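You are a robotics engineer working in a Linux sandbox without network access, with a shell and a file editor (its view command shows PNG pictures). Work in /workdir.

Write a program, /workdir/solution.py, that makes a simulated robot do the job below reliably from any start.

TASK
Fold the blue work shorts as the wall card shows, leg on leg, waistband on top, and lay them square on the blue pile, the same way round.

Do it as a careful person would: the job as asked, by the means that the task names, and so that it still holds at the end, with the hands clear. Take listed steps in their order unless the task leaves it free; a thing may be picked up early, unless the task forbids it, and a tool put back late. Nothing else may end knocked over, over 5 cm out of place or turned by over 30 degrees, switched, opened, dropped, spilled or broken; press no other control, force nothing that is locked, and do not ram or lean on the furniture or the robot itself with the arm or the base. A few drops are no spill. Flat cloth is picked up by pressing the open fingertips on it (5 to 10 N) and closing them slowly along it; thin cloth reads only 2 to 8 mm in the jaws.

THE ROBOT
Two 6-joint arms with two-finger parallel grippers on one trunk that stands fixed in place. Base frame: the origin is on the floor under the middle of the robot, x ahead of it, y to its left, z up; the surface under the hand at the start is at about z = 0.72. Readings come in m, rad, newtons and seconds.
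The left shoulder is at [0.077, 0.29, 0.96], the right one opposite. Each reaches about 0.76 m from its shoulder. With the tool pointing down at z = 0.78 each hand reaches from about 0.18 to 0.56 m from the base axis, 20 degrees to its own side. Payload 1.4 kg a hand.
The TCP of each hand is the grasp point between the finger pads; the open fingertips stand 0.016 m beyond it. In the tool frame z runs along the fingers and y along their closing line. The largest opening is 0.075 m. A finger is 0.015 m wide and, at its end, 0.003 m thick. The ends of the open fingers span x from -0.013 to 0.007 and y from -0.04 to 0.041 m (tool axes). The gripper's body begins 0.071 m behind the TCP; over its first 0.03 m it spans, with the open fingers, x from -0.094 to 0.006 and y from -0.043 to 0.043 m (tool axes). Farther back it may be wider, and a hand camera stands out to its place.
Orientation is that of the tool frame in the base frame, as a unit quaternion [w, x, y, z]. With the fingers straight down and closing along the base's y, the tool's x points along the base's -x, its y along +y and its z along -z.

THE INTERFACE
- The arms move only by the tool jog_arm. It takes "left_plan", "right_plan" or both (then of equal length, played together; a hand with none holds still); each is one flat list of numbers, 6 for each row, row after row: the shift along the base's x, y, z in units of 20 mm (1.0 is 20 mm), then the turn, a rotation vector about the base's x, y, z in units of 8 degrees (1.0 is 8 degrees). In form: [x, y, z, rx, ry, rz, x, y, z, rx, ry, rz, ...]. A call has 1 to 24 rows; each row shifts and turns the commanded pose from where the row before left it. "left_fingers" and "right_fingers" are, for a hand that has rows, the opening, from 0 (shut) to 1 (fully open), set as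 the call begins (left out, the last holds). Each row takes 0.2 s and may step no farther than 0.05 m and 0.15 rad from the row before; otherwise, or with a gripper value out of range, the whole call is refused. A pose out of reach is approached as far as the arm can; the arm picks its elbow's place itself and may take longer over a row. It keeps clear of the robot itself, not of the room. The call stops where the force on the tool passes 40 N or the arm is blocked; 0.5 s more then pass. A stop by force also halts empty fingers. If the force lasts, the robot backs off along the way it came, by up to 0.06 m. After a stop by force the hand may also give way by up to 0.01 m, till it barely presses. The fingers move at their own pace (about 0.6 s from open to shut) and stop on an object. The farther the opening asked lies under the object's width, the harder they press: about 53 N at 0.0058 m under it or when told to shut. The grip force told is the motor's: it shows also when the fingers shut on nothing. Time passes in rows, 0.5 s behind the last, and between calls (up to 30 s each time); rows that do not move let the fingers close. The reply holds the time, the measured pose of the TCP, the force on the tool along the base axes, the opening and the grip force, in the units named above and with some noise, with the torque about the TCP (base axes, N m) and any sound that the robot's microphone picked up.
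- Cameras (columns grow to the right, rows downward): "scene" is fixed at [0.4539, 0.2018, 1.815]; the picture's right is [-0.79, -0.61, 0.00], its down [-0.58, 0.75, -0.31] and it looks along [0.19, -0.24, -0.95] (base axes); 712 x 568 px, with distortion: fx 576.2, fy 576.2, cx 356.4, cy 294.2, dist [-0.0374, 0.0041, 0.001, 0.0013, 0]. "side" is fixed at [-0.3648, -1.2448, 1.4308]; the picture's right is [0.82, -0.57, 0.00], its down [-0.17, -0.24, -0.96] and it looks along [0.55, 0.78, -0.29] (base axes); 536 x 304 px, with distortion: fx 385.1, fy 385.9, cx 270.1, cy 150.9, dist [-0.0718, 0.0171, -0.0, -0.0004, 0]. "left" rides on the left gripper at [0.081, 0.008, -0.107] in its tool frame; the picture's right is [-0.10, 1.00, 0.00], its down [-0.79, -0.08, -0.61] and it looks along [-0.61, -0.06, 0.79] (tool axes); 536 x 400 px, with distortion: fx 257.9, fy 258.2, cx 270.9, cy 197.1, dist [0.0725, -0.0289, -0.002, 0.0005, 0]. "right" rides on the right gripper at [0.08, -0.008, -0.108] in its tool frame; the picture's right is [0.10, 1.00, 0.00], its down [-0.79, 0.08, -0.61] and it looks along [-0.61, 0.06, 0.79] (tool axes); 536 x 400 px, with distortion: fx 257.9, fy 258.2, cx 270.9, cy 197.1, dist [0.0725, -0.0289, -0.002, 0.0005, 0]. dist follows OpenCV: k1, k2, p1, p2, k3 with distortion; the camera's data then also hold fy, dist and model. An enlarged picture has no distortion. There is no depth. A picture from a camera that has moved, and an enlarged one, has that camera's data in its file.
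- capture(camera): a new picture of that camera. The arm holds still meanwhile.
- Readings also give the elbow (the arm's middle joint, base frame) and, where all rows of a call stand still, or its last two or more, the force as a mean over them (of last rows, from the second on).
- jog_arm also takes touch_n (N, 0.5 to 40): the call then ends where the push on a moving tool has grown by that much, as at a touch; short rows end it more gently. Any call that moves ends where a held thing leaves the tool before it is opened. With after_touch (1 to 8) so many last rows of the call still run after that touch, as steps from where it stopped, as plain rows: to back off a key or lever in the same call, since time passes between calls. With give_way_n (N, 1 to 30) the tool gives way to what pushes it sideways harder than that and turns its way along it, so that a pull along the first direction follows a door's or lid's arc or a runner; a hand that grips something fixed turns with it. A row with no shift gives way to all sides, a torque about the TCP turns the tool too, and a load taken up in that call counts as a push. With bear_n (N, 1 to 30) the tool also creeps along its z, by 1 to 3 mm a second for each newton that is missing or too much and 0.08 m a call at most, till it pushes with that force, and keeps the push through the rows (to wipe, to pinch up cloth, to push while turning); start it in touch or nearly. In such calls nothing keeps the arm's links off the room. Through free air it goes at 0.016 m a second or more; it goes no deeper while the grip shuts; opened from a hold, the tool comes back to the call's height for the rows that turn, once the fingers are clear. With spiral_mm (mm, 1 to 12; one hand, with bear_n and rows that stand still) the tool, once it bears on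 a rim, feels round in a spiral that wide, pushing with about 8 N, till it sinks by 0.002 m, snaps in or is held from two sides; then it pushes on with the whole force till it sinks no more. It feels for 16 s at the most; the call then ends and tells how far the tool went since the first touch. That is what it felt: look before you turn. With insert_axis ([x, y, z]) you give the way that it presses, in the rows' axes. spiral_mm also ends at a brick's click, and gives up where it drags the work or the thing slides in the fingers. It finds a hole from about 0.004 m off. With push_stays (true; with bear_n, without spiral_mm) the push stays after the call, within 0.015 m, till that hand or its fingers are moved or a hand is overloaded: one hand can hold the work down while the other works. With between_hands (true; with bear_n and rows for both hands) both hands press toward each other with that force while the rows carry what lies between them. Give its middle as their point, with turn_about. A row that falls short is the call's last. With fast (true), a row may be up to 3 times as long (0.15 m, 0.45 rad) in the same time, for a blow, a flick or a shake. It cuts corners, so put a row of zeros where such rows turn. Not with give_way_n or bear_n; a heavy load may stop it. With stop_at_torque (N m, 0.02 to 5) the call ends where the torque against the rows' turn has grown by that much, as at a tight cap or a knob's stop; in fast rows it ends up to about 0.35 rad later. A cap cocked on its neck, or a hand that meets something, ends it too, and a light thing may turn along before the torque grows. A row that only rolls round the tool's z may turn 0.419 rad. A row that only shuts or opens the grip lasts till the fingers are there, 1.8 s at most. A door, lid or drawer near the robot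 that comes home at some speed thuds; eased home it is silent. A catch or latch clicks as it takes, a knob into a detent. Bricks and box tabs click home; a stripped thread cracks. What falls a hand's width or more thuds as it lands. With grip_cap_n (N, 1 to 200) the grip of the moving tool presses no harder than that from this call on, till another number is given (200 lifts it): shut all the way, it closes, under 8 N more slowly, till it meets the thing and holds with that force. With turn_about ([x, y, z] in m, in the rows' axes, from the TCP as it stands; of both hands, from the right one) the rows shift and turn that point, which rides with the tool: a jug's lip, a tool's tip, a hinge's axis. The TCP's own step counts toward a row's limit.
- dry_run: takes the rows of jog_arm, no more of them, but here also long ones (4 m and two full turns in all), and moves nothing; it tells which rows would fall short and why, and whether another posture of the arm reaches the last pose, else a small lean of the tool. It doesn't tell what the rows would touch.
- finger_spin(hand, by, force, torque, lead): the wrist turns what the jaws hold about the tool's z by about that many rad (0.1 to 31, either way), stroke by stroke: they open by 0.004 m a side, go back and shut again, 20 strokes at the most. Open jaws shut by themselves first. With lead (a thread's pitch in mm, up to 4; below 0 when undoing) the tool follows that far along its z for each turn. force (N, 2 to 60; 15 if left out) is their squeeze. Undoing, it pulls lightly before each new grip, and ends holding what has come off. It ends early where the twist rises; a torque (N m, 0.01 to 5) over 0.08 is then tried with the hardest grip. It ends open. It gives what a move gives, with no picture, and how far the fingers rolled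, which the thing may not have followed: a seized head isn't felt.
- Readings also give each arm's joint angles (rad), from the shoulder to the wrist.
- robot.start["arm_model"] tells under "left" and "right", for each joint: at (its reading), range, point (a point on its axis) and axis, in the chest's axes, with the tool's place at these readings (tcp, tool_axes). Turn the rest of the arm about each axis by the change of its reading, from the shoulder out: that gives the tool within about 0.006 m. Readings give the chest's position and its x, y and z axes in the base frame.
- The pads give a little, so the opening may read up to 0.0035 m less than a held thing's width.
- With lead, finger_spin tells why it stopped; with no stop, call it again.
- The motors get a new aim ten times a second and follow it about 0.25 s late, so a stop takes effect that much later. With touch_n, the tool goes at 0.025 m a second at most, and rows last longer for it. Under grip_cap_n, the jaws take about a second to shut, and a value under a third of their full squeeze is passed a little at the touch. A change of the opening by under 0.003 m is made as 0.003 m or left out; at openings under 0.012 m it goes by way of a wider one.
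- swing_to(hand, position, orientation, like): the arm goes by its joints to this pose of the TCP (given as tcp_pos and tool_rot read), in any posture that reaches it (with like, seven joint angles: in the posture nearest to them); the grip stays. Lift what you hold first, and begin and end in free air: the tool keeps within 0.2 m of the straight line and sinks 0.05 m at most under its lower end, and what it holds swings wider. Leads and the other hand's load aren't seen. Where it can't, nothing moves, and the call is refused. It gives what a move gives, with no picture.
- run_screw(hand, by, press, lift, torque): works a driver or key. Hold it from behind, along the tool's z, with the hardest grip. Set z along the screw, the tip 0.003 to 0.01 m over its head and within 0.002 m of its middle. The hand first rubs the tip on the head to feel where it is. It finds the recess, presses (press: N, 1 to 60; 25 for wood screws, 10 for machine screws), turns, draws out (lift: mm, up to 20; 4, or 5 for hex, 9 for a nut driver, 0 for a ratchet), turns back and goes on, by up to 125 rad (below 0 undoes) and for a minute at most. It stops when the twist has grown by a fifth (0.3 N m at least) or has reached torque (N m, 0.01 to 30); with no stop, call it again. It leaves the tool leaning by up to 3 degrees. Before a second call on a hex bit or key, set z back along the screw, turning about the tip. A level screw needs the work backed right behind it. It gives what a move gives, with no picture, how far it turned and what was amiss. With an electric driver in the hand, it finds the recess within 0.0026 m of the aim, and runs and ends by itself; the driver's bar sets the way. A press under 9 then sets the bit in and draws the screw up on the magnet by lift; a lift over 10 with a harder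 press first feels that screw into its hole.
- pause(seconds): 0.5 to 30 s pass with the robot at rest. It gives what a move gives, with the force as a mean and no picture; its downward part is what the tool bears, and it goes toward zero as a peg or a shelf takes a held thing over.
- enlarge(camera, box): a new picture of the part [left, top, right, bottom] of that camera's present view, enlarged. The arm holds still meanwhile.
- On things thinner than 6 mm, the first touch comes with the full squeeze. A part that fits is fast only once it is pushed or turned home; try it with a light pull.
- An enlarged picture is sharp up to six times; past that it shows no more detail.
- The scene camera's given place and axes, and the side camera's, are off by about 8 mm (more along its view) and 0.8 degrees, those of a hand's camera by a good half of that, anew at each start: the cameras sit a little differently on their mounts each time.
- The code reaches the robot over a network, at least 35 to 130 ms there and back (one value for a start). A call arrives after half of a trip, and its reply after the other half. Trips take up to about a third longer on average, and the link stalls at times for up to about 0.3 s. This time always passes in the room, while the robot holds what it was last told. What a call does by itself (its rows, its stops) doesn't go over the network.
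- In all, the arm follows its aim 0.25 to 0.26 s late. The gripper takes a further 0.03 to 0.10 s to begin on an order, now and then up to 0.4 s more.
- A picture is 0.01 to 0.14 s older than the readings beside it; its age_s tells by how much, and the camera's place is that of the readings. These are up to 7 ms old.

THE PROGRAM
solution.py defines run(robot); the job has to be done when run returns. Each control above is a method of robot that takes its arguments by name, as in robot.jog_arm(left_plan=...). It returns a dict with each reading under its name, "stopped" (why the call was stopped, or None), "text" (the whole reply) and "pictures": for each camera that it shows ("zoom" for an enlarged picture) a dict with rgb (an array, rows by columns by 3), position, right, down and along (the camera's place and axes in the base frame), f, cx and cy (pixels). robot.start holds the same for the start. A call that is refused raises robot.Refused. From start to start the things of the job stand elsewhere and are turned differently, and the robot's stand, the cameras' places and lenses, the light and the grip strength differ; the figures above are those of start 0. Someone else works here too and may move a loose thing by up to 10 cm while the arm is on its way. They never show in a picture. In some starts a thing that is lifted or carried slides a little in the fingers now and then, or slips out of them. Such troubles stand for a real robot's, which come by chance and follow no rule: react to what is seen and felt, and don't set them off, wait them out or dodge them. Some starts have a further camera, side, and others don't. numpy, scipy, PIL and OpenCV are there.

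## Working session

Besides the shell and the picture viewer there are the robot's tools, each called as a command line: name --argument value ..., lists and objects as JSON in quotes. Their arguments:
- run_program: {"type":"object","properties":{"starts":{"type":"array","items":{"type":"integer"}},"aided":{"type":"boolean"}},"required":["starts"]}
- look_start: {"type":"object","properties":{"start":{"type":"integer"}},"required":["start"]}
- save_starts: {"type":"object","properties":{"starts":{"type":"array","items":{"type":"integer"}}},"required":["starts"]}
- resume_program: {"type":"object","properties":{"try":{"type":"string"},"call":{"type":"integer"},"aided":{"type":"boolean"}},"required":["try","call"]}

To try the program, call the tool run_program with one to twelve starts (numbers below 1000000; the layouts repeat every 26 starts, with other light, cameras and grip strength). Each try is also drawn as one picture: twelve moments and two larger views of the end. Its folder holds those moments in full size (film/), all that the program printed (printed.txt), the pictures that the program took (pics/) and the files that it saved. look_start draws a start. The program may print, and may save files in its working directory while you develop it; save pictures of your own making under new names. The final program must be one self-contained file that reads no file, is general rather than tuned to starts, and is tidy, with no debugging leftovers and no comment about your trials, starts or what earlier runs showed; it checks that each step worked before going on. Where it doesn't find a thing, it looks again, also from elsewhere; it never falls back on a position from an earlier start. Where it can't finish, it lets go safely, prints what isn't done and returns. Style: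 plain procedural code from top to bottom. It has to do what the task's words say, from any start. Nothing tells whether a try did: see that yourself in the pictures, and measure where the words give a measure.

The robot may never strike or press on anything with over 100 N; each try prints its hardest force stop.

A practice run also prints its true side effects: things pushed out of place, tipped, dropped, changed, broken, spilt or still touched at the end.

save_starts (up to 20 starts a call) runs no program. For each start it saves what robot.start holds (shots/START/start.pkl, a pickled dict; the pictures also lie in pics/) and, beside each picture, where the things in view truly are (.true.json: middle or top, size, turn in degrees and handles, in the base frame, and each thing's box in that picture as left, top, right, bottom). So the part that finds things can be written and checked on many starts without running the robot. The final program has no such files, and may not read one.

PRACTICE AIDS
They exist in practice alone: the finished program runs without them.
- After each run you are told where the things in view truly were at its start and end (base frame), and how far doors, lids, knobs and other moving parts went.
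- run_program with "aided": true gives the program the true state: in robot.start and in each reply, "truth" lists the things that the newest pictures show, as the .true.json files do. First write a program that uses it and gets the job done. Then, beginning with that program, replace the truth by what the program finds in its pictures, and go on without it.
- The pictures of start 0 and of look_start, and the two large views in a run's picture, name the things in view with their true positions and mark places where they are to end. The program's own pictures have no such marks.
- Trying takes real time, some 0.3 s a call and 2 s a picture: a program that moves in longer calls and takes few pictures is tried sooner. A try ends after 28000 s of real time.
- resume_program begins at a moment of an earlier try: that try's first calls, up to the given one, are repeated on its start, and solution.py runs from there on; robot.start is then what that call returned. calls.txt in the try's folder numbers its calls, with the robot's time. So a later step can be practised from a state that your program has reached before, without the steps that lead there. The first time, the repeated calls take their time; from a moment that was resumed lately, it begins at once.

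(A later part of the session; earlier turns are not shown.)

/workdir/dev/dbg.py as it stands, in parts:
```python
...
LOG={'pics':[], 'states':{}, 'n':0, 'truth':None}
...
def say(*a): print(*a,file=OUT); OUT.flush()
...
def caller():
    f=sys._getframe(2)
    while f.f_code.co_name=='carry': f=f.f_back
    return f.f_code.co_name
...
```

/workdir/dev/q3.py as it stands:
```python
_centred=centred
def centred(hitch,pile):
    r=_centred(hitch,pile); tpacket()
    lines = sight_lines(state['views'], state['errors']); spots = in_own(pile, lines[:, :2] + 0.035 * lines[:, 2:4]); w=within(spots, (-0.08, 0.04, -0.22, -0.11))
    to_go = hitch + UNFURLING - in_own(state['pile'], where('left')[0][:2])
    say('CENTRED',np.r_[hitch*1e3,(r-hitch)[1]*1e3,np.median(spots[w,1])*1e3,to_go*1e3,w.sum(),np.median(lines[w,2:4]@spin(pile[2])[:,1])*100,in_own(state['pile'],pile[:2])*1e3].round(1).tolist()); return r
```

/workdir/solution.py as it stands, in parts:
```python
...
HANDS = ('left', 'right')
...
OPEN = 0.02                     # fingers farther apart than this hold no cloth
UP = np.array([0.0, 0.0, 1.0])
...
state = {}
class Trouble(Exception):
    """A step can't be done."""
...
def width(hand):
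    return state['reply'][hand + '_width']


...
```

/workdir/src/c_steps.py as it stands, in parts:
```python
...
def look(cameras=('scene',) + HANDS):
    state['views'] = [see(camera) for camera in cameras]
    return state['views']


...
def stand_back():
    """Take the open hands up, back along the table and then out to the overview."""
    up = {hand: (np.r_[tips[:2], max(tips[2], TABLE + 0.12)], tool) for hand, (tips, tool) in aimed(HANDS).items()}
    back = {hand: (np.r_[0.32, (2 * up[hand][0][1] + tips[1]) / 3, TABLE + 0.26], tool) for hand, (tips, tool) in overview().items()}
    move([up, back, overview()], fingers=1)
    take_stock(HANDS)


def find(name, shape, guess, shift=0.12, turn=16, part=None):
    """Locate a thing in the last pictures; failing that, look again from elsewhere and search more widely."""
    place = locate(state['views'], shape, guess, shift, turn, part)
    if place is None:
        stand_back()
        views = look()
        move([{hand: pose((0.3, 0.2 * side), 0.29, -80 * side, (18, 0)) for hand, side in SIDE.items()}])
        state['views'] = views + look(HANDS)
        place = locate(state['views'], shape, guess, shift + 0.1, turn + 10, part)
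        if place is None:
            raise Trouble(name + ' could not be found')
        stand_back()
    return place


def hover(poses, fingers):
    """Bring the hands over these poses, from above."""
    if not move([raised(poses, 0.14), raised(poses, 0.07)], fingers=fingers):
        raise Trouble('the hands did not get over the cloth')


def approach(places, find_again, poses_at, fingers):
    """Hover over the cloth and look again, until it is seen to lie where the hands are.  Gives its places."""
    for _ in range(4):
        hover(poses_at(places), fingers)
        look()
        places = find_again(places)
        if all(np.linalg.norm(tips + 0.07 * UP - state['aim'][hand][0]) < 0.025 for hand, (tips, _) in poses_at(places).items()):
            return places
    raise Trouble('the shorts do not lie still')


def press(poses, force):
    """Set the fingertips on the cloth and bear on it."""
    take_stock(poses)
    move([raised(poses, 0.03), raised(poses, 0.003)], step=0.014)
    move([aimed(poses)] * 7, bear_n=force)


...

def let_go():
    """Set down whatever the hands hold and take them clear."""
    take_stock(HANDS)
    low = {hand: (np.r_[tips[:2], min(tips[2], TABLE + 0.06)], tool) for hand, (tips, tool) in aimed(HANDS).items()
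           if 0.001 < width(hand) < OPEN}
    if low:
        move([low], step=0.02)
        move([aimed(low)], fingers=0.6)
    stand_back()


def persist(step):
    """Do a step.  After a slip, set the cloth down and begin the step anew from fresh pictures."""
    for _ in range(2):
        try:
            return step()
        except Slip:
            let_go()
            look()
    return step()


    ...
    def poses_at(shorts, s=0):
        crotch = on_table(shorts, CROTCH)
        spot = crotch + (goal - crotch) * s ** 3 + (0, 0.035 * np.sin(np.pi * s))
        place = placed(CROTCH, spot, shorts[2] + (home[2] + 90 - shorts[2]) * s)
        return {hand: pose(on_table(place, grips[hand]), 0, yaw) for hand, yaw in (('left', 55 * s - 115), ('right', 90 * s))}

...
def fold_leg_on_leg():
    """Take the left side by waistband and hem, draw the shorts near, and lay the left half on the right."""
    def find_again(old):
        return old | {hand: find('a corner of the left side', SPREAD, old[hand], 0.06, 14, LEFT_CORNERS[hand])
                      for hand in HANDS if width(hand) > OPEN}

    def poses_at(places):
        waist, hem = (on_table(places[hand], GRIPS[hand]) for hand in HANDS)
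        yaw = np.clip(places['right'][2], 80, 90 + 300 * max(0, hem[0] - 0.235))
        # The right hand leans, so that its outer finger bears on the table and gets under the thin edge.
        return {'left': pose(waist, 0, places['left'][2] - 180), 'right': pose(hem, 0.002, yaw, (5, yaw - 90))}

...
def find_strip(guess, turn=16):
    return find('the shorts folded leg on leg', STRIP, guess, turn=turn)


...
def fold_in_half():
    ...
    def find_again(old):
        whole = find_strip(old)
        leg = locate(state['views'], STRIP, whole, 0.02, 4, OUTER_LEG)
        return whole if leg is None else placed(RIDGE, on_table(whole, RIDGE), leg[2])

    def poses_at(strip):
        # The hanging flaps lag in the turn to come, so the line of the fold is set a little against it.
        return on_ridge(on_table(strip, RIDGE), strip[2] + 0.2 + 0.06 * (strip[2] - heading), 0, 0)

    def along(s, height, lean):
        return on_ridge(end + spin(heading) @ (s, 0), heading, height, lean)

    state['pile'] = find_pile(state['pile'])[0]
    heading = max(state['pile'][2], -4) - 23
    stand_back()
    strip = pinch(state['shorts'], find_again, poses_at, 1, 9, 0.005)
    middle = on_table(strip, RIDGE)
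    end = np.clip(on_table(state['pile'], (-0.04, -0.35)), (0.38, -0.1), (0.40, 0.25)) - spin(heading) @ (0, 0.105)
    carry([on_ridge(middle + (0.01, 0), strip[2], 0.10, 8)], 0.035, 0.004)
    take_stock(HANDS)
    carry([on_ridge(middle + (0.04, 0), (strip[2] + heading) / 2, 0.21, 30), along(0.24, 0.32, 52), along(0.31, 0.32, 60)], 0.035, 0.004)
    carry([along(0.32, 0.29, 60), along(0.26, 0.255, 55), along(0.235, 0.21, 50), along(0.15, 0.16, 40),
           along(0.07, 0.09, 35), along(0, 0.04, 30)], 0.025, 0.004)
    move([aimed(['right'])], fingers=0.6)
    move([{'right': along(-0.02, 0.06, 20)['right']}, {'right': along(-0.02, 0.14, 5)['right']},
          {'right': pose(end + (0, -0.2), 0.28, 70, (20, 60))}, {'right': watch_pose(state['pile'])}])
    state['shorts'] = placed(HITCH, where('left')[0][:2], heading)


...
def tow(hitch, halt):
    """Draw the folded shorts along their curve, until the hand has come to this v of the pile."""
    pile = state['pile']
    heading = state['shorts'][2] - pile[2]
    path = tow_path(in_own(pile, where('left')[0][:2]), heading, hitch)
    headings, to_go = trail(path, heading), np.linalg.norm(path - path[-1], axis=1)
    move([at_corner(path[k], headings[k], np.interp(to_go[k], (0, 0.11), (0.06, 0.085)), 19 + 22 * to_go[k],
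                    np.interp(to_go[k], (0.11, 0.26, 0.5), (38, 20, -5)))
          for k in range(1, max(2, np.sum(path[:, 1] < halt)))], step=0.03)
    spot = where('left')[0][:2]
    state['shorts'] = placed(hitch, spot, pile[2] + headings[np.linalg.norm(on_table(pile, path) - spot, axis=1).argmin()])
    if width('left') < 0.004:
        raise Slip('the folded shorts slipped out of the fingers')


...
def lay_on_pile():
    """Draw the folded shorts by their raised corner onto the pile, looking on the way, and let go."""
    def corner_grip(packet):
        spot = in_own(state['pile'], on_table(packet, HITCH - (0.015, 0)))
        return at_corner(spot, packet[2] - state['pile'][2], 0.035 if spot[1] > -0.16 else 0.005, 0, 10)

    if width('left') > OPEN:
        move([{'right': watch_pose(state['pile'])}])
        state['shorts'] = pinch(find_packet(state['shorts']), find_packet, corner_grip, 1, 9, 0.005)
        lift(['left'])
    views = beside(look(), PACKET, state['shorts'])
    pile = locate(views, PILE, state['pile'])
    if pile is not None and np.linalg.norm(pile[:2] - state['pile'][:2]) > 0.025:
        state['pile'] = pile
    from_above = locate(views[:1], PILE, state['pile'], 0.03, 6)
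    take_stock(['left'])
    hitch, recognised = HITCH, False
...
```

View /workdir/out/a.png

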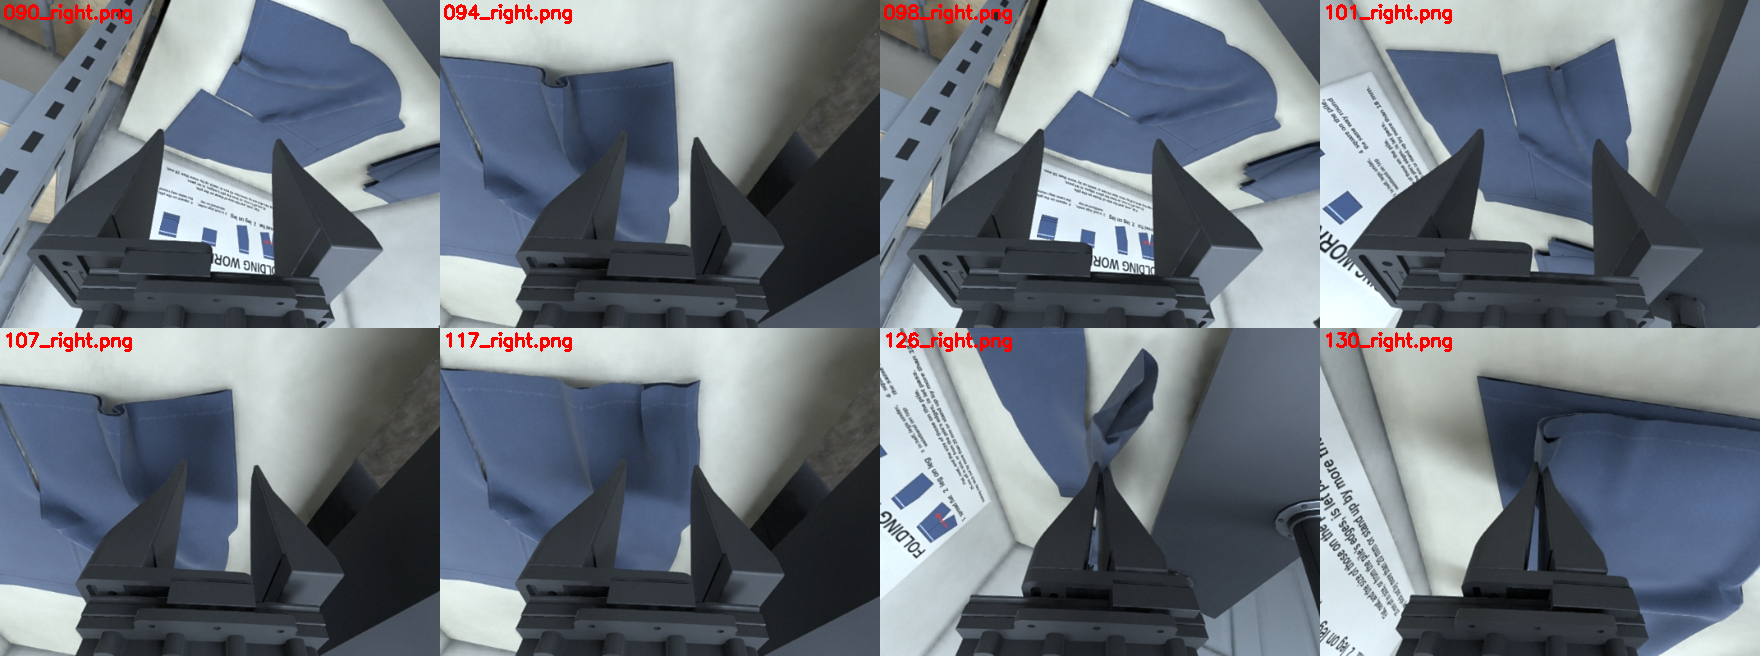

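```bash
cd /workdir && python - <<'E'
p='/workdir/src/c_steps.py'; s=open(p).read()
def rep(a,b,n=1):
    global s
    assert s.count(a)==n,(a,s.count(a)); s=s.replace(a,b)
old=s[s.index('def approach('):s.index('def press(')]
rep(old,'''def approach(places, find_again, poses_at, fingers):
    """Hover over the cloth and look again, until it is seen to lie where the hands are.  Gives its places."""
    for attempt in range(4):
        expected = poses_at(places)
        hover(expected, fingers)
        look()
        places = find_again(places)
        seen = poses_at(places)
        if all(np.linalg.norm(tips + 0.07 * UP - state['aim'][hand][0]) < 0.025 for hand, (tips, _) in seen.items()):
            return places
        if attempt and all(np.linalg.norm(tips - seen[hand][0]) < 0.025 for hand, (tips, _) in expected.items()):
            hover(seen, fingers)        # it lies still, but the hands had to stand back to make it out
            return places
    raise Trouble('the shorts do not lie still')


''')
# let_go goes before find, which now uses it
lg=s[s.index('def let_go():'):s.index('def persist(')]
s=s.replace(lg,''); rep('def find(name,',lg+'def find(name,')
rep('''    if place is None:
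        stand_back()
        views = look()''','''    if place is None:
        let_go()
        views = look()''')
rep('''    def find_again(old):
        whole = find_strip(old)''','''    def find_again(old):
        if min(map(width, HANDS)) < OPEN:       # one hand already holds them in place
            return old
        whole = find_strip(old)''')
rep('poses_at, 1, 9, 0.005)','poses_at, 1, 9, 0.0035)')
rep('corner_grip, 1, 9, 0.005)','corner_grip, 1, 9, 0.0035)')
rep(', 0.035, 0.004)',', 0.035, 0.003)',2); rep(', 0.025, 0.004)',', 0.025, 0.003)'); rep("width('left') < 0.004","width('left') < 0.003")
open(p,'w').write(s)
E
cat > dev/q4.py <<'E'
_move2=move
def move(way,*a,**kw):
    who=sys._getframe(1)
    ok=_move2(way,*a,**kw)
    if 'grip_cap_n' in kw and who.f_back.f_code.co_name=='fold_in_half' and not LOG.get('forced'):
        LOG['forced']=True; y=state['home'][1]
        for h in (['right'] if y>0.04 else HANDS if y<-0.11 else []): state['reply'][h+'_width']=0.0; say('FORCED',h)
    return ok
E
sed -i "s/while f.f_code.co_name=='carry': f=f.f_back/while f.f_code.co_name in('carry','move'): f=f.f_back/" dev/dbg.py
python dev/mk.py final; diff /tmp/final_4.py solution.py; cp solution.py /tmp/final_5.py; python dev/mk.py dev dev/q3.py dev/q4.py
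```

```text
461a462,472
> def let_go():
>     """Set down whatever the hands hold and take them clear."""
>     take_stock(HANDS)
>     low = {hand: (np.r_[tips[:2], min(tips[2], TABLE + 0.06)], tool) for hand, (tips, tool) in aimed(HANDS).items()
>            if 0.001 < width(hand) < OPEN}
>     if low:
>         move([low], step=0.02)
>         move([aimed(low)], fingers=0.6)
>     stand_back()
> 
> 
466c477
<         stand_back()
---
>         let_go()
485,486c496,498
<     for _ in range(4):
<         hover(poses_at(places), fingers)
---
>     for attempt in range(4):
>         expected = poses_at(places)
>         hover(expected, fingers)
489c501,505
<         if all(np.linalg.norm(tips + 0.07 * UP - state['aim'][hand][0]) < 0.025 for hand, (tips, _) in poses_at(places).items()):
---
>         seen = poses_at(places)
>         if all(np.linalg.norm(tips + 0.07 * UP - state['aim'][hand][0]) < 0.025 for hand, (tips, _) in seen.items()):
>             return places
>         if attempt and all(np.linalg.norm(tips - seen[hand][0]) < 0.025 for hand, (tips, _) in expected.items()):
>             hover(seen, fingers)        # it lies still, but the hands had to stand back to make it out
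555,565d570
< def let_go():
<     """Set down whatever the hands hold and take them clear."""
<     take_stock(HANDS)
<     low = {hand: (np.r_[tips[:2], min(tips[2], TABLE + 0.06)], tool) for hand, (tips, tool) in aimed(HANDS).items()
<            if 0.001 < width(hand) < OPEN}
<     if low:
<         move([low], step=0.02)
<         move([aimed(low)], fingers=0.6)
<     stand_back()
< 
< 
777a783,784
>         if min(map(width, HANDS)) < OPEN:       # one hand already holds them in place
>             return old
792c799
<     strip = pinch(state['shorts'], find_again, poses_at, 1, 9, 0.005)
---
>     strip = pinch(state['shorts'], find_again, poses_at, 1, 9, 0.0035)
795c802
<     carry([on_ridge(middle + (0.01, 0), strip[2], 0.10, 8)], 0.035, 0.004)
---
>     carry([on_ridge(middle + (0.01, 0), strip[2], 0.10, 8)], 0.035, 0.003)
797c804
<     carry([on_ridge(middle + (0.04, 0), (strip[2] + heading) / 2, 0.21, 30), along(0.24, 0.32, 52), along(0.31, 0.32, 60)], 0.035, 0.004)
---
>     carry([on_ridge(middle + (0.04, 0), (strip[2] + heading) / 2, 0.21, 30), along(0.24, 0.32, 52), along(0.31, 0.32, 60)], 0.035, 0.003)
799c806
<            along(0.07, 0.09, 35), along(0, 0.04, 30)], 0.025, 0.004)
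---
>            along(0.07, 0.09, 35), along(0, 0.04, 30)], 0.025, 0.003)
854c861
<     if width('left') < 0.004:
---
>     if width('left') < 0.003:
878c885
<         state['shorts'] = pinch(find_packet(state['shorts']), find_packet, corner_grip, 1, 9, 0.005)
---
>         state['shorts'] = pinch(find_packet(state['shorts']), find_packet, corner_grip, 1, 9, 0.0035)
```

run_program --starts '[439,465,491,432,458,430,420,427,435,418,437,433]' --aided true

```text
start 439: the program ran to its end; ended at 222 s after 173 calls; force stops 0; side effects: none; picture: runs/083_start439/film.png
truly, at the start (base frame, m): blue work shorts middle [0.418, 0.023, 0.723], its own corners (two of the hem, then the upper outer ends) [[0.174, 0.335, 0.726], [0.187, -0.299, 0.726], [0.664, -0.17, 0.726], [0.655, 0.223, 0.731]], the middle of its top edge [0.66, 0.028, 0.722], 100% lying open; folded blue work shorts middle [0.365, 0.561, 0.744], turned -99.0 degrees; 22 mm equal elbow middle [0.504, -0.496, 1.048], turned -106.0 degrees
truly, at the end (base frame, m): blue work shorts middle [0.356, 0.581, 0.761], its own corners (two of the hem, then the upper outer ends) [[0.381, 0.406, 0.764], [0.432, 0.422, 0.763], [0.492, 0.49, 0.756], [0.49, 0.492, 0.771]], the middle of its top edge [0.527, 0.676, 0.767], 31% lying open; folded blue work shorts middle [0.365, 0.561, 0.744], turned -99.0 degrees; folded blue work shorts middle [0.349, 0.571, 0.728], turned -102.0 degrees
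truly, parts that move: door lever turns from 0 (shut) to 40 (open) degrees: -0 at the start, -0 to -0 on the way, -0 at the end
# 77 hover True ["left hand out of reach, approached as far as the arm can: row 12 (row 12: the arm would meet the robot's body; short by 0.006 m and 0.0 rad)"]
The shorts lie folded on the pile.

start 465: the program ran to its end; ended at 234 s after 173 calls; force stops 0; side effects: none; picture: runs/083_start465/film.png
truly, at the start (base frame, m): blue work shorts middle [0.418, 0.023, 0.723], its own corners (two of the hem, then the upper outer ends) [[0.174, 0.335, 0.726], [0.187, -0.299, 0.726], [0.664, -0.17, 0.726], [0.655, 0.223, 0.731]], the middle of its top edge [0.66, 0.028, 0.722], 100% lying open; folded blue work shorts middle [0.365, 0.561, 0.744], turned -99.0 degrees; folded blue work shorts middle [0.349, 0.571, 0.728], turned -102.0 degrees
truly, at the end (base frame, m): blue work shorts middle [0.356, 0.59, 0.761], its own corners (two of the hem, then the upper outer ends) [[0.362, 0.407, 0.765], [0.411, 0.429, 0.758], [0.499, 0.499, 0.755], [0.48, 0.485, 0.762]], the middle of its top edge [0.532, 0.671, 0.776], 32% lying open; folded blue work shorts middle [0.365, 0.561, 0.744], turned -99.0 degrees; folded blue work shorts middle [0.349, 0.571, 0.728], turned -102.0 degrees
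truly, parts that move: door lever turns from 0 (shut) to 40 (open) degrees: -0 at the start, -0 to -0 on the way, -0 at the end
The shorts lie folded on the pile.

start 491: the program ran to its end; ended at 224 s after 173 calls; force stops 0; side effects: none; picture: runs/083_start491/film.png
truly, at the start (base frame, m): blue work shorts middle [0.418, 0.023, 0.723], its own corners (two of the hem, then the upper outer ends) [[0.174, 0.335, 0.726], [0.187, -0.299, 0.726], [0.664, -0.171, 0.726], [0.655, 0.222, 0.731]], the middle of its top edge [0.66, 0.028, 0.722], 100% lying open; folded blue work shorts middle [0.365, 0.561, 0.744], turned -99.0 degrees; folded blue work shorts middle [0.349, 0.571, 0.728], turned -102.0 degrees
truly, at the end (base frame, m): blue work shorts middle [0.356, 0.581, 0.761], its own corners (two of the hem, then the upper outer ends) [[0.379, 0.401, 0.765], [0.417, 0.413, 0.759], [0.487, 0.486, 0.755], [0.487, 0.486, 0.77]], the middle of its top edge [0.531, 0.667, 0.768], 31% lying open; folded blue work shorts middle [0.365, 0.561, 0.744], turned -99.0 degrees; folded blue work shorts middle [0.349, 0.571, 0.728], turned -102.0 degrees
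truly, parts that move: door lever turns from 0 (shut) to 40 (open) degrees: -0 at the start, -0 to -0 on the way, -0 at the end
The shorts lie folded on the pile.

start 432: the program ran to its end; ended at 264 s after 203 calls; force stops 0; side effects: none; picture: runs/083_start432/film.png
truly, at the start (base frame, m): blue work shorts middle [0.455, 0.017, 0.723], its own corners (two of the hem, then the upper outer ends) [[0.207, 0.326, 0.727], [0.228, -0.308, 0.726], [0.703, -0.173, 0.727], [0.69, 0.219, 0.731]], the middle of its top edge [0.697, 0.025, 0.722], 100% lying open
truly, at the end (base frame, m): blue work shorts middle [0.353, 0.571, 0.761], its own corners (two of the hem, then the upper outer ends) [[0.431, 0.397, 0.751], [0.438, 0.404, 0.763], [0.502, 0.53, 0.753], [0.509, 0.523, 0.764]], the middle of its top edge [0.484, 0.717, 0.767], 30% lying open; folded blue work shorts middle [0.36, 0.553, 0.744], turned -87.0 degrees; folded blue work shorts middle [0.341, 0.552, 0.728], turned -90.0 degrees
truly, parts that move: door lever turns from 0 (shut) to 40 (open) degrees: -0 at the start, -0 to -0 on the way, -0 at the end
The shorts lie folded on the pile.

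start 458: the program ran to its end; ended at 229 s after 173 calls; force stops 0; side effects: none; picture: runs/083_start458/film.png
truly, at the start (base frame, m): blue work shorts middle [0.455, 0.017, 0.723], its own corners (two of the hem, then the upper outer ends) [[0.207, 0.326, 0.727], [0.228, -0.308, 0.726], [0.703, -0.173, 0.727], [0.69, 0.219, 0.731]], the middle of its top edge [0.697, 0.025, 0.722], 100% lying open; folded blue work shorts middle [0.36, 0.553, 0.744], turned -87.0 degrees; folded blue work shorts middle [0.341, 0.552, 0.728], turned -90.0 degrees
truly, at the end (base frame, m): blue work shorts middle [0.356, 0.573, 0.761], its own corners (two of the hem, then the upper outer ends) [[0.417, 0.39, 0.757], [0.454, 0.411, 0.742], [0.512, 0.53, 0.752], [0.507, 0.535, 0.768]], the middle of its top edge [0.489, 0.723, 0.762], 32% lying open; folded blue work shorts middle [0.36, 0.553, 0.744], turned -87.0 degrees; folded blue work shorts middle [0.341, 0.552, 0.728], turned -90.0 degrees
truly, parts that move: door lever turns from 0 (shut) to 40 (open) degrees: -0 at the start, -0 to -0 on the way, -0 at the end
The shorts lie folded on the pile.

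start 430: the program ran to its end; ended at 243 s after 182 calls; force stops 0; side effects: none; picture: runs/083_start430/film.png
truly, at the start (base frame, m): blue work shorts middle [0.455, -0.021, 0.723], its own corners (two of the hem, then the upper outer ends) [[0.215, 0.294, 0.726], [0.22, -0.34, 0.726], [0.698, -0.217, 0.727], [0.694, 0.175, 0.731]], the middle of its top edge [0.697, -0.019, 0.722], 100% lying open
truly, at the end (base frame, m): blue work shorts middle [0.352, 0.528, 0.76], its own corners (two of the hem, then the upper outer ends) [[0.383, 0.334, 0.751], [0.408, 0.341, 0.757], [0.52, 0.483, 0.754], [0.503, 0.479, 0.768]], the middle of its top edge [0.503, 0.669, 0.765], 32% lying open; folded blue work shorts middle [0.362, 0.5, 0.744], turned -90.0 degrees; folded blue work shorts middle [0.342, 0.498, 0.728], turned -93.0 degrees
truly, parts that move: door lever turns from 0 (shut) to 40 (open) degrees: -0 at the start, -0 to -0 on the way, -0 at the end
The shorts lie folded on the pile.

start 420: the program ran to its end; ended at 246 s after 182 calls; force stops 0; side effects: none; picture: runs/083_start420/film.png
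truly, at the start (base frame, m): blue work shorts middle [0.503, 0.071, 0.723], its own corners (two of the hem, then the upper outer ends) [[0.268, 0.39, 0.727], [0.262, -0.244, 0.726], [0.743, -0.13, 0.727], [0.746, 0.263, 0.731]], the middle of its top edge [0.745, 0.069, 0.722], 100% lying open
truly, at the end (base frame, m): blue work shorts middle [0.447, 0.641, 0.761], its own corners (two of the hem, then the upper outer ends) [[0.515, 0.475, 0.763], [0.551, 0.492, 0.758], [0.6, 0.583, 0.756], [0.598, 0.594, 0.77]], the middle of its top edge [0.589, 0.777, 0.762], 31% lying open; folded blue work shorts middle [0.471, 0.628, 0.744], turned -86.0 degrees; folded blue work shorts middle [0.452, 0.627, 0.728], turned -89.0 degrees; door lever middle [-0.011, 0.866, 1.021], turned to -0.0 degrees (shut 0.0, open 40.0)
truly, parts that move: door lever turns from 0 (shut) to 40 (open) degrees: -0 at the start, -0 to -0 on the way, -0 at the end
The shorts lie folded on the pile.

start 427: the program ran to its end; ended at 229 s after 182 calls; force stops 0; side effects: none; picture: runs/083_start427/film.png
truly, at the start (base frame, m): blue work shorts middle [0.421, 0.045, 0.723], its own corners (two of the hem, then the upper outer ends) [[0.183, 0.362, 0.726], [0.183, -0.272, 0.726], [0.663, -0.153, 0.727], [0.662, 0.24, 0.731]], the middle of its top edge [0.663, 0.045, 0.722], 100% lying open; folded blue work shorts middle [0.394, 0.563, 0.744], turned -82.0 degrees
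truly, at the end (base frame, m): blue work shorts middle [0.374, 0.585, 0.761], its own corners (two of the hem, then the upper outer ends) [[0.443, 0.411, 0.753], [0.482, 0.429, 0.758], [0.527, 0.533, 0.757], [0.53, 0.56, 0.768]], the middle of its top edge [0.505, 0.729, 0.754], 31% lying open; folded blue work shorts middle [0.394, 0.564, 0.744], turned -82.0 degrees; folded blue work shorts middle [0.376, 0.564, 0.728], turned -84.0 degrees
truly, parts that move: door lever turns from 0 (shut) to 40 (open) degrees: -0 at the start, -0 to -0 on the way, -0 at the end
The shorts lie folded on the pile.

start 435: the program ran to its end; ended at 239 s after 182 calls; force stops 0; side effects: none; picture: runs/083_start435/film.png
truly, at the start (base frame, m): blue work shorts middle [0.434, 0.077, 0.723], its own corners (two of the hem, then the upper outer ends) [[0.202, 0.398, 0.726], [0.191, -0.236, 0.726], [0.672, -0.126, 0.727], [0.679, 0.267, 0.731]], the middle of its top edge [0.676, 0.073, 0.722], 100% lying open
truly, at the end (base frame, m): blue work shorts middle [0.388, 0.623, 0.761], its own corners (two of the hem, then the upper outer ends) [[0.452, 0.457, 0.754], [0.486, 0.458, 0.753], [0.542, 0.559, 0.756], [0.537, 0.584, 0.77]], the middle of its top edge [0.53, 0.757, 0.756], 31% lying open; folded blue work shorts middle [0.406, 0.598, 0.744], turned -85.0 degrees; folded blue work shorts middle [0.387, 0.597, 0.728], turned -87.0 degrees
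truly, parts that move: door lever turns from 0 (shut) to 40 (open) degrees: -0 at the start, -0 to -0 on the way, -0 at the end
The shorts lie folded on the pile.

start 418: the program ran to its end; ended at 240 s after 182 calls; force stops 0; side effects: none; picture: runs/083_start418/film.png
truly, at the start (base frame, m): blue work shorts middle [0.459, -0.123, 0.723], its own corners (two of the hem, then the upper outer ends) [[0.221, 0.194, 0.726], [0.222, -0.441, 0.726], [0.701, -0.321, 0.727], [0.7, 0.072, 0.731]], the middle of its top edge [0.701, -0.123, 0.722], 100% lying open
truly, at the end (base frame, m): blue work shorts middle [0.381, 0.447, 0.76], its own corners (two of the hem, then the upper outer ends) [[0.41, 0.276, 0.736], [0.438, 0.274, 0.755], [0.539, 0.374, 0.758], [0.532, 0.384, 0.772]], the middle of its top edge [0.553, 0.565, 0.766], 32% lying open; folded blue work shorts middle [0.419, 0.443, 0.744], turned -89.0 degrees; folded blue work shorts middle [0.4, 0.44, 0.728], turned -91.0 degrees; door lever middle [-0.011, 0.666, 1.021], turned to -0.0 degrees (shut 0.0, open 40.0)
truly, parts that move: door lever turns from 0 (shut) to 40 (open) degrees: -0 at the start, -0 to -0 on the way, -0 at the end
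The shorts lie folded on the pile.

start 437: the program ran to its end; ended at 234 s after 182 calls; force stops 0; side effects: none; picture: runs/083_start437/film.png
truly, at the start (base frame, m): blue work shorts middle [0.511, -0.121, 0.723], its own corners (two of the hem, then the upper outer ends) [[0.272, 0.195, 0.726], [0.275, -0.439, 0.726], [0.753, -0.318, 0.727], [0.751, 0.075, 0.731]], the middle of its top edge [0.753, -0.12, 0.722], 100% lying open; folded blue work shorts middle [0.399, 0.435, 0.744], turned -89.0 degrees
truly, at the end (base frame, m): blue work shorts middle [0.365, 0.45, 0.76], its own corners (two of the hem, then the upper outer ends) [[0.42, 0.274, 0.753], [0.457, 0.282, 0.757], [0.51, 0.375, 0.758], [0.509, 0.401, 0.771]], the middle of its top edge [0.515, 0.571, 0.755], 31% lying open; folded blue work shorts middle [0.399, 0.435, 0.744], turned -89.0 degrees; folded blue work shorts middle [0.379, 0.432, 0.728], turned -91.0 degrees; door lever middle [-0.011, 0.666, 1.021], turned to -0.0 degrees (shut 0.0, open 40.0)
truly, parts that move: door lever turns from 0 (shut) to 40 (open) degrees: -0 at the start, -0 to -0 on the way, -0 at the end
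The shorts lie folded on the pile.

start 433: the program ran to its end; ended at 212 s after 173 calls; force stops 0; side effects: none; picture: runs/083_start433/film.png
truly, at the start (base frame, m): blue work shorts middle [0.471, -0.055, 0.723], its own corners (two of the hem, then the upper outer ends) [[0.233, 0.262, 0.726], [0.233, -0.372, 0.726], [0.712, -0.254, 0.727], [0.712, 0.139, 0.731]], the middle of its top edge [0.713, -0.055, 0.722], 100% lying open; folded blue work shorts middle [0.441, 0.457, 0.744], turned -91.0 degrees; folded blue work shorts middle [0.421, 0.457, 0.728], turned -93.0 degrees
truly, at the end (base frame, m): blue work shorts middle [0.433, 0.492, 0.761], its own corners (two of the hem, then the upper outer ends) [[0.463, 0.303, 0.768], [0.512, 0.328, 0.759], [0.594, 0.439, 0.754], [0.583, 0.425, 0.762]], the middle of its top edge [0.59, 0.618, 0.77], 33% lying open; folded blue work shorts middle [0.441, 0.457, 0.744], turned -91.0 degrees; folded blue work shorts middle [0.421, 0.457, 0.728], turned -93.0 degrees; door lever middle [-0.011, 0.716, 1.021], turned to -0.0 degrees (shut 0.0, open 40.0)
truly, parts that move: door lever turns from 0 (shut) to 40 (open) degrees: -0 at the start, -0 to -0 on the way, -0 at the end
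The shorts lie folded on the pile.
```

```bash
cd /workdir && cp /tmp/final_5.py solution.py; python dev/k11.py 083; grep -c FORCED runs/083_*/log.txt; python dev/k33.py 083; python dev/k20.py 083 | head -13
```

```text
083_start418 headings [-6.4 -6.3 -3.8] edges [-22. -11.  -3.  -8.] size [  6. -16.] mid [-18. -15.] centre [-38.   5.] nl [-142.  151.] nr [-161. -139.] own [-97. 123.] top 0.777
083_start420 headings [-1.  -2.1  0.8] edges [ -1.   3. -11.  -8.] size [ -7. -16.] mid [-9. -4.] centre [-23.  15.] nl [-140.  150.] nr [-136. -127.] own [-97. 102.] top 0.78
083_start427 headings [-0.7 -2.5 -2. ] edges [ 2.  0. -5.  1.] size [-10.  -2.] mid [ 1. -0.] centre [-17.  24.] nl [-127.  159.] nr [-137. -109.] own [-89. 111.] top 0.782
083_start430 headings [ 2.6  1.5 -3.2] edges [-2. -7. 19. 11.] size [24. 16.] mid [6. 0.] centre [-10.  28.] nl [-126.  162.] nr [-141. -108.] own [-91. 123.] top 0.78
083_start432 headings [ 3.4  4.1 -1. ] edges [ 9. -1.  8. -1.] size [ 4. -5.] mid [ 4. -7.] centre [-6. 18.] nl [-126.  139.] nr [-130. -115.] own [-84. 124.] top 0.78
083_start433 headings [ 0.5 -0.5 -2.7] edges [-2.  5. 14.  8.] size [16.  3.] mid [6. 6.] centre [-9. 35.] nl [-128.  166.] nr [-141. -113.] own [-87. 126.] top 0.779
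083_start435 headings [-2.1 -2.3 -0.3] edges [ 3. 12. -2. -0.] size [ -3. -15.] mid [-3.  7.] centre [-16.  26.] nl [-135.  158.] nr [-136. -111.] own [-96.  99.] top 0.78
083_start437 headings [-2.7 -2.3 -0.6] edges [-11.  -3. -21. -14.] size [-12. -11.] mid [-21.  -6.] centre [-34.  16.] nl [-147.  145.] nr [-150. -124.] own [-88. 110.] top 0.78
083_start439 headings [-2.  -3.2 -2.4] edges [ 1.  8.  3. -4.] size [ -6. -20.] mid [ 3. -0.] centre [-12.  18.] nl [-127.  154.] nr [-138. -118.] own [-87. 117.] top 0.781
083_start458 headings [3.1 2.8 0.7] edges [12. -7. 12.  5.] size [1. 7.] mid [10. -5.] centre [-3. 20.] nl [-127.  150.] nr [-124. -127.] own [-87. 120.] top 0.784
083_start465 headings [-4.4 -5.5 -5. ] edges [-8.  6. 11.  2.] size [  3. -14.] mid [4. 1.] centre [-13.  27.] nl [-123.  161.] nr [-147. -115.] own [-86. 129.] top 0.785
083_start491 headings [-4.7 -5.1 -5.1] edges [-7.  3.  8. -4.] size [ -5. -21.] mid [-0. -4.] centre [-12.  18.] nl [-123.  155.] nr [-146. -111.] own [-86. 121.] top 0.783
[-1.2 -1.8 -2.   1.  -7.9 -1.4 -2.3] [ 3.   3.1  1.9 10.3 11.3  9.2  5.8]
runs/083_start418/log.txt:2
runs/083_start420/log.txt:1
runs/083_start427/log.txt:1
runs/083_start430/log.txt:0
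runs/083_start432/log.txt:0
runs/083_start433/log.txt:0
runs/083_start435/log.txt:1
runs/083_start437/log.txt:2
runs/083_start439/log.txt:0
runs/083_start458/log.txt:0
runs/083_start465/log.txt:0
runs/083_start491/log.txt:0
083_start430 tries r,l 2 1 grip from corner [ 31.2 -27.5] w 2.3 heading 107.0 B [ 0.4 21. ] A [-0.2 12. ]
083_start432 tries r,l 2 1 grip from corner [ 33.  -25.1] w 2.3 heading 112.0 B [1.5 9.9] A [-4.4 -9.5]
083_start439 tries r,l 1 1 grip from corner [ 47.7 -27.8] w 2.4 heading 115.0 B [ 7.9 -1.3] A [-1.2 -6.9]
083_start465 tries r,l 1 1 grip from corner [ 44.1 -25.8] w 2.8 heading 117.0 B [12.3  1. ] A [-2.3 -7.7]
083_start491 tries r,l 1 1 grip from corner [ 44.4 -25.5] w 2.2 heading 114.0 B [8.6 2.6] A [ 1.8 -1.3]
10 [  1.    1.   38.5 -18.5   2.3 113.3   7.5  11.5  -2.1   4.9] [ 0.   0.   5.6  5.7  0.2  1.7  2.3  8.5  3.5 10.8]
[[ 3.8 -4.5  7.4  6.4 10.  -2.5  4.2 -0.3]
 [-6.1  9.2 -4.8 -6.7 -2.5 10.  -0.3  8.6]]
083 418 L 2  206.7  -40.0  194.9 -228.3  190.5  186.8    7.2    8.7  -12.7  -21.3  464.0  164.0   -5.7   14.8    1.8   -1.6   52.0 -146.0
083 420 L 4  203.0  -60.3  213.7 -243.5  185.1  207.1    7.5    9.3  -12.8  -19.7  469.0  156.0   -0.3   15.7   14.9    4.0   67.0 -130.0
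083 427 L11  205.5  -52.7  209.8 -228.0  190.6  200.7    7.0    7.4   -8.6  -13.8  462.0  157.0   12.7   16.1   12.7    1.8   64.0 -137.0
083 430 L14  213.9  -43.7  213.9 -231.5  205.9  206.9    9.2    6.3  -11.6  -23.0  449.0  145.0    6.0   18.2   -0.7    0.0   40.0 -165.0
083 432 L16  224.3  -43.2  214.1 -234.8  208.9  207.4    8.1    8.5  -12.3  -19.6  466.0  149.0  -11.1    6.7    2.6   -1.2   56.0 -150.0
083 458 L16  224.2  -46.3  218.8 -230.2  211.9  211.9    8.3    8.3  -10.2  -20.2  464.0  152.0   -2.1   12.1    4.9   -0.4   58.0 -146.0
083 433 L17  215.8  -49.7  212.7 -232.4  209.6  206.1    8.1    7.4  -10.7  -24.7  450.0  146.0   -5.2    6.2    5.9   -0.6   55.0 -142.0
083 435 L19  198.2  -52.3  211.0 -229.2  189.6  202.3    7.3    6.5  -15.2  -18.3  453.0  150.0   16.1   25.1   16.0    2.0   63.0 -138.0
083 437 L21  226.8  -26.3  214.9 -214.1  213.7  208.6    6.1    8.4  -14.3  -22.3  502.0  165.0   18.9   25.8   12.0   -0.1   67.0 -134.0
083 491 L23  228.6  -49.0  219.7 -234.9  210.6  212.0    8.3    6.5   -7.8  -26.2  460.0  153.0   -2.7    2.3    9.8   -0.5   68.0 -127.0
083 439 L23  223.9  -49.1  224.7 -232.3  211.6  214.6   10.2    4.3  -10.9  -27.5  464.0  155.0   -9.0    2.1    5.7   -0.7   71.0 -121.0
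083 465 L23  220.3  -54.0  220.8 -240.0  208.5  213.4    6.9    6.0   -8.5  -27.2  454.0  145.0   -9.2    1.8   11.9   -0.3   62.0 -124.0
['uL', 'vL', 'uR', 'vR', 'u0L', 'u0R', 'wL', 'wR', 'strip', 'lay', 'xL', 'yL', 'Av', 'Bv', 'Bu', 'est']
```

```bash
cd /workdir && python - <<'E'
p='/workdir/src/c_steps.py'; s=open(p).read()
a="strip[2] + 0.2 + 0.06 * (strip[2] - heading), 0, 0)"; assert s.count(a)==1
s=s.replace(a,"strip[2] + min(1, 0.15 + 0.07 * (strip[2] - heading)), 0, 0)")
open(p,'w').write(s)
E
python dev/mk.py final; diff /tmp/final_5.py solution.py; cp solution.py /tmp/final_6.py; python - <<'E'
import ast,re
src=open('/workdir/solution.py').read(); t=ast.parse(src)
names=[n.name for n in t.body if isinstance(n,(ast.FunctionDef,ast.ClassDef))]+[x.id for n in t.body if isinstance(n,ast.Assign) for tg in n.targets for x in ast.walk(tg) if isinstance(x,ast.Name)]
print('unused:',[n for n in names if len(re.findall(r'\b'+n+r'\b',src))<2]); print('prints',src.count('print('),'open(' in src,'truth' in src,len(src.split('\n')))
E
grep -n "#" solution.py | cut -c1-170
```

```text
791c791
<         return on_ridge(on_table(strip, RIDGE), strip[2] + 0.2 + 0.06 * (strip[2] - heading), 0, 0)
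---
>         return on_ridge(on_table(strip, RIDGE), strip[2] + min(1, 0.15 + 0.07 * (strip[2] - heading)), 0, 0)
unused: []
prints 2 False False 943
14:JOINTS = [0, 1, 3, 4, 5, 6]     # the entries of the joint readings that move
15:FINGERTIP = 0.016               # from the TCP to the fingertips
16:OPEN = 0.02                     # fingers farther apart than this hold no cloth
19:# The cut of the shorts: u from the hems to the waistband, v from the middle seam to the left.
26:# Folded pairs about their middle, the waistband toward +u: the upper and the lower one of the pile.
31:# The shorts as they come out of the second fold.
34:# A shape is a list of layers: (outline, height over the table).
52:# ---------------------------------------------------------------- geometry
104:# ---------------------------------------------------------------- the arms
131:    low[2] = 0.65               # a straighter elbow is weak
242:# ---------------------------------------------------------------- seeing
424:        # Joint offsets mostly turn the hand; they leave the TCP within some millimetres of its reading.
437:# ---------------------------------------------------------------- small actions
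505:            hover(seen, fingers)        # it lies still, but the hands had to stand back to make it out
582:# ---------------------------------------------------------------- the steps
584:# Parts of the spread shorts: (u from, u to, v from, v to).
590:# The first fold: where the hands pinch the left half, and where they lay it on the right one.
593:RIDGE = np.array([0.206, -0.140])       # the middle of the second fold
594:OUTER_LEG = (-0.1, 0.3, -0.4, -0.06)    # the edges that set its direction
595:# The folded shorts: where the left hand holds them, and the part that stays down.
598:UNFURLING = np.array([-0.020, 0.010])   # how far the raised corner reaches out again as it is lowered
599:LAST_PULL = np.array([-0.012, 0.025])   # the straight end of the way onto the pile
600:SQUARE = 3.4                            # the heading of the trailing part when the whole lies square
698:        # The right hand leans, so that its outer finger bears on the table and gets under the thin edge.
755:        if s > 0:               # keep the waistband's corner off the pile
783:        if min(map(width, HANDS)) < OPEN:       # one hand already holds them in place
790:        # The hanging flaps lag in the turn to come, so the line of the fold is set a little against it.
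```

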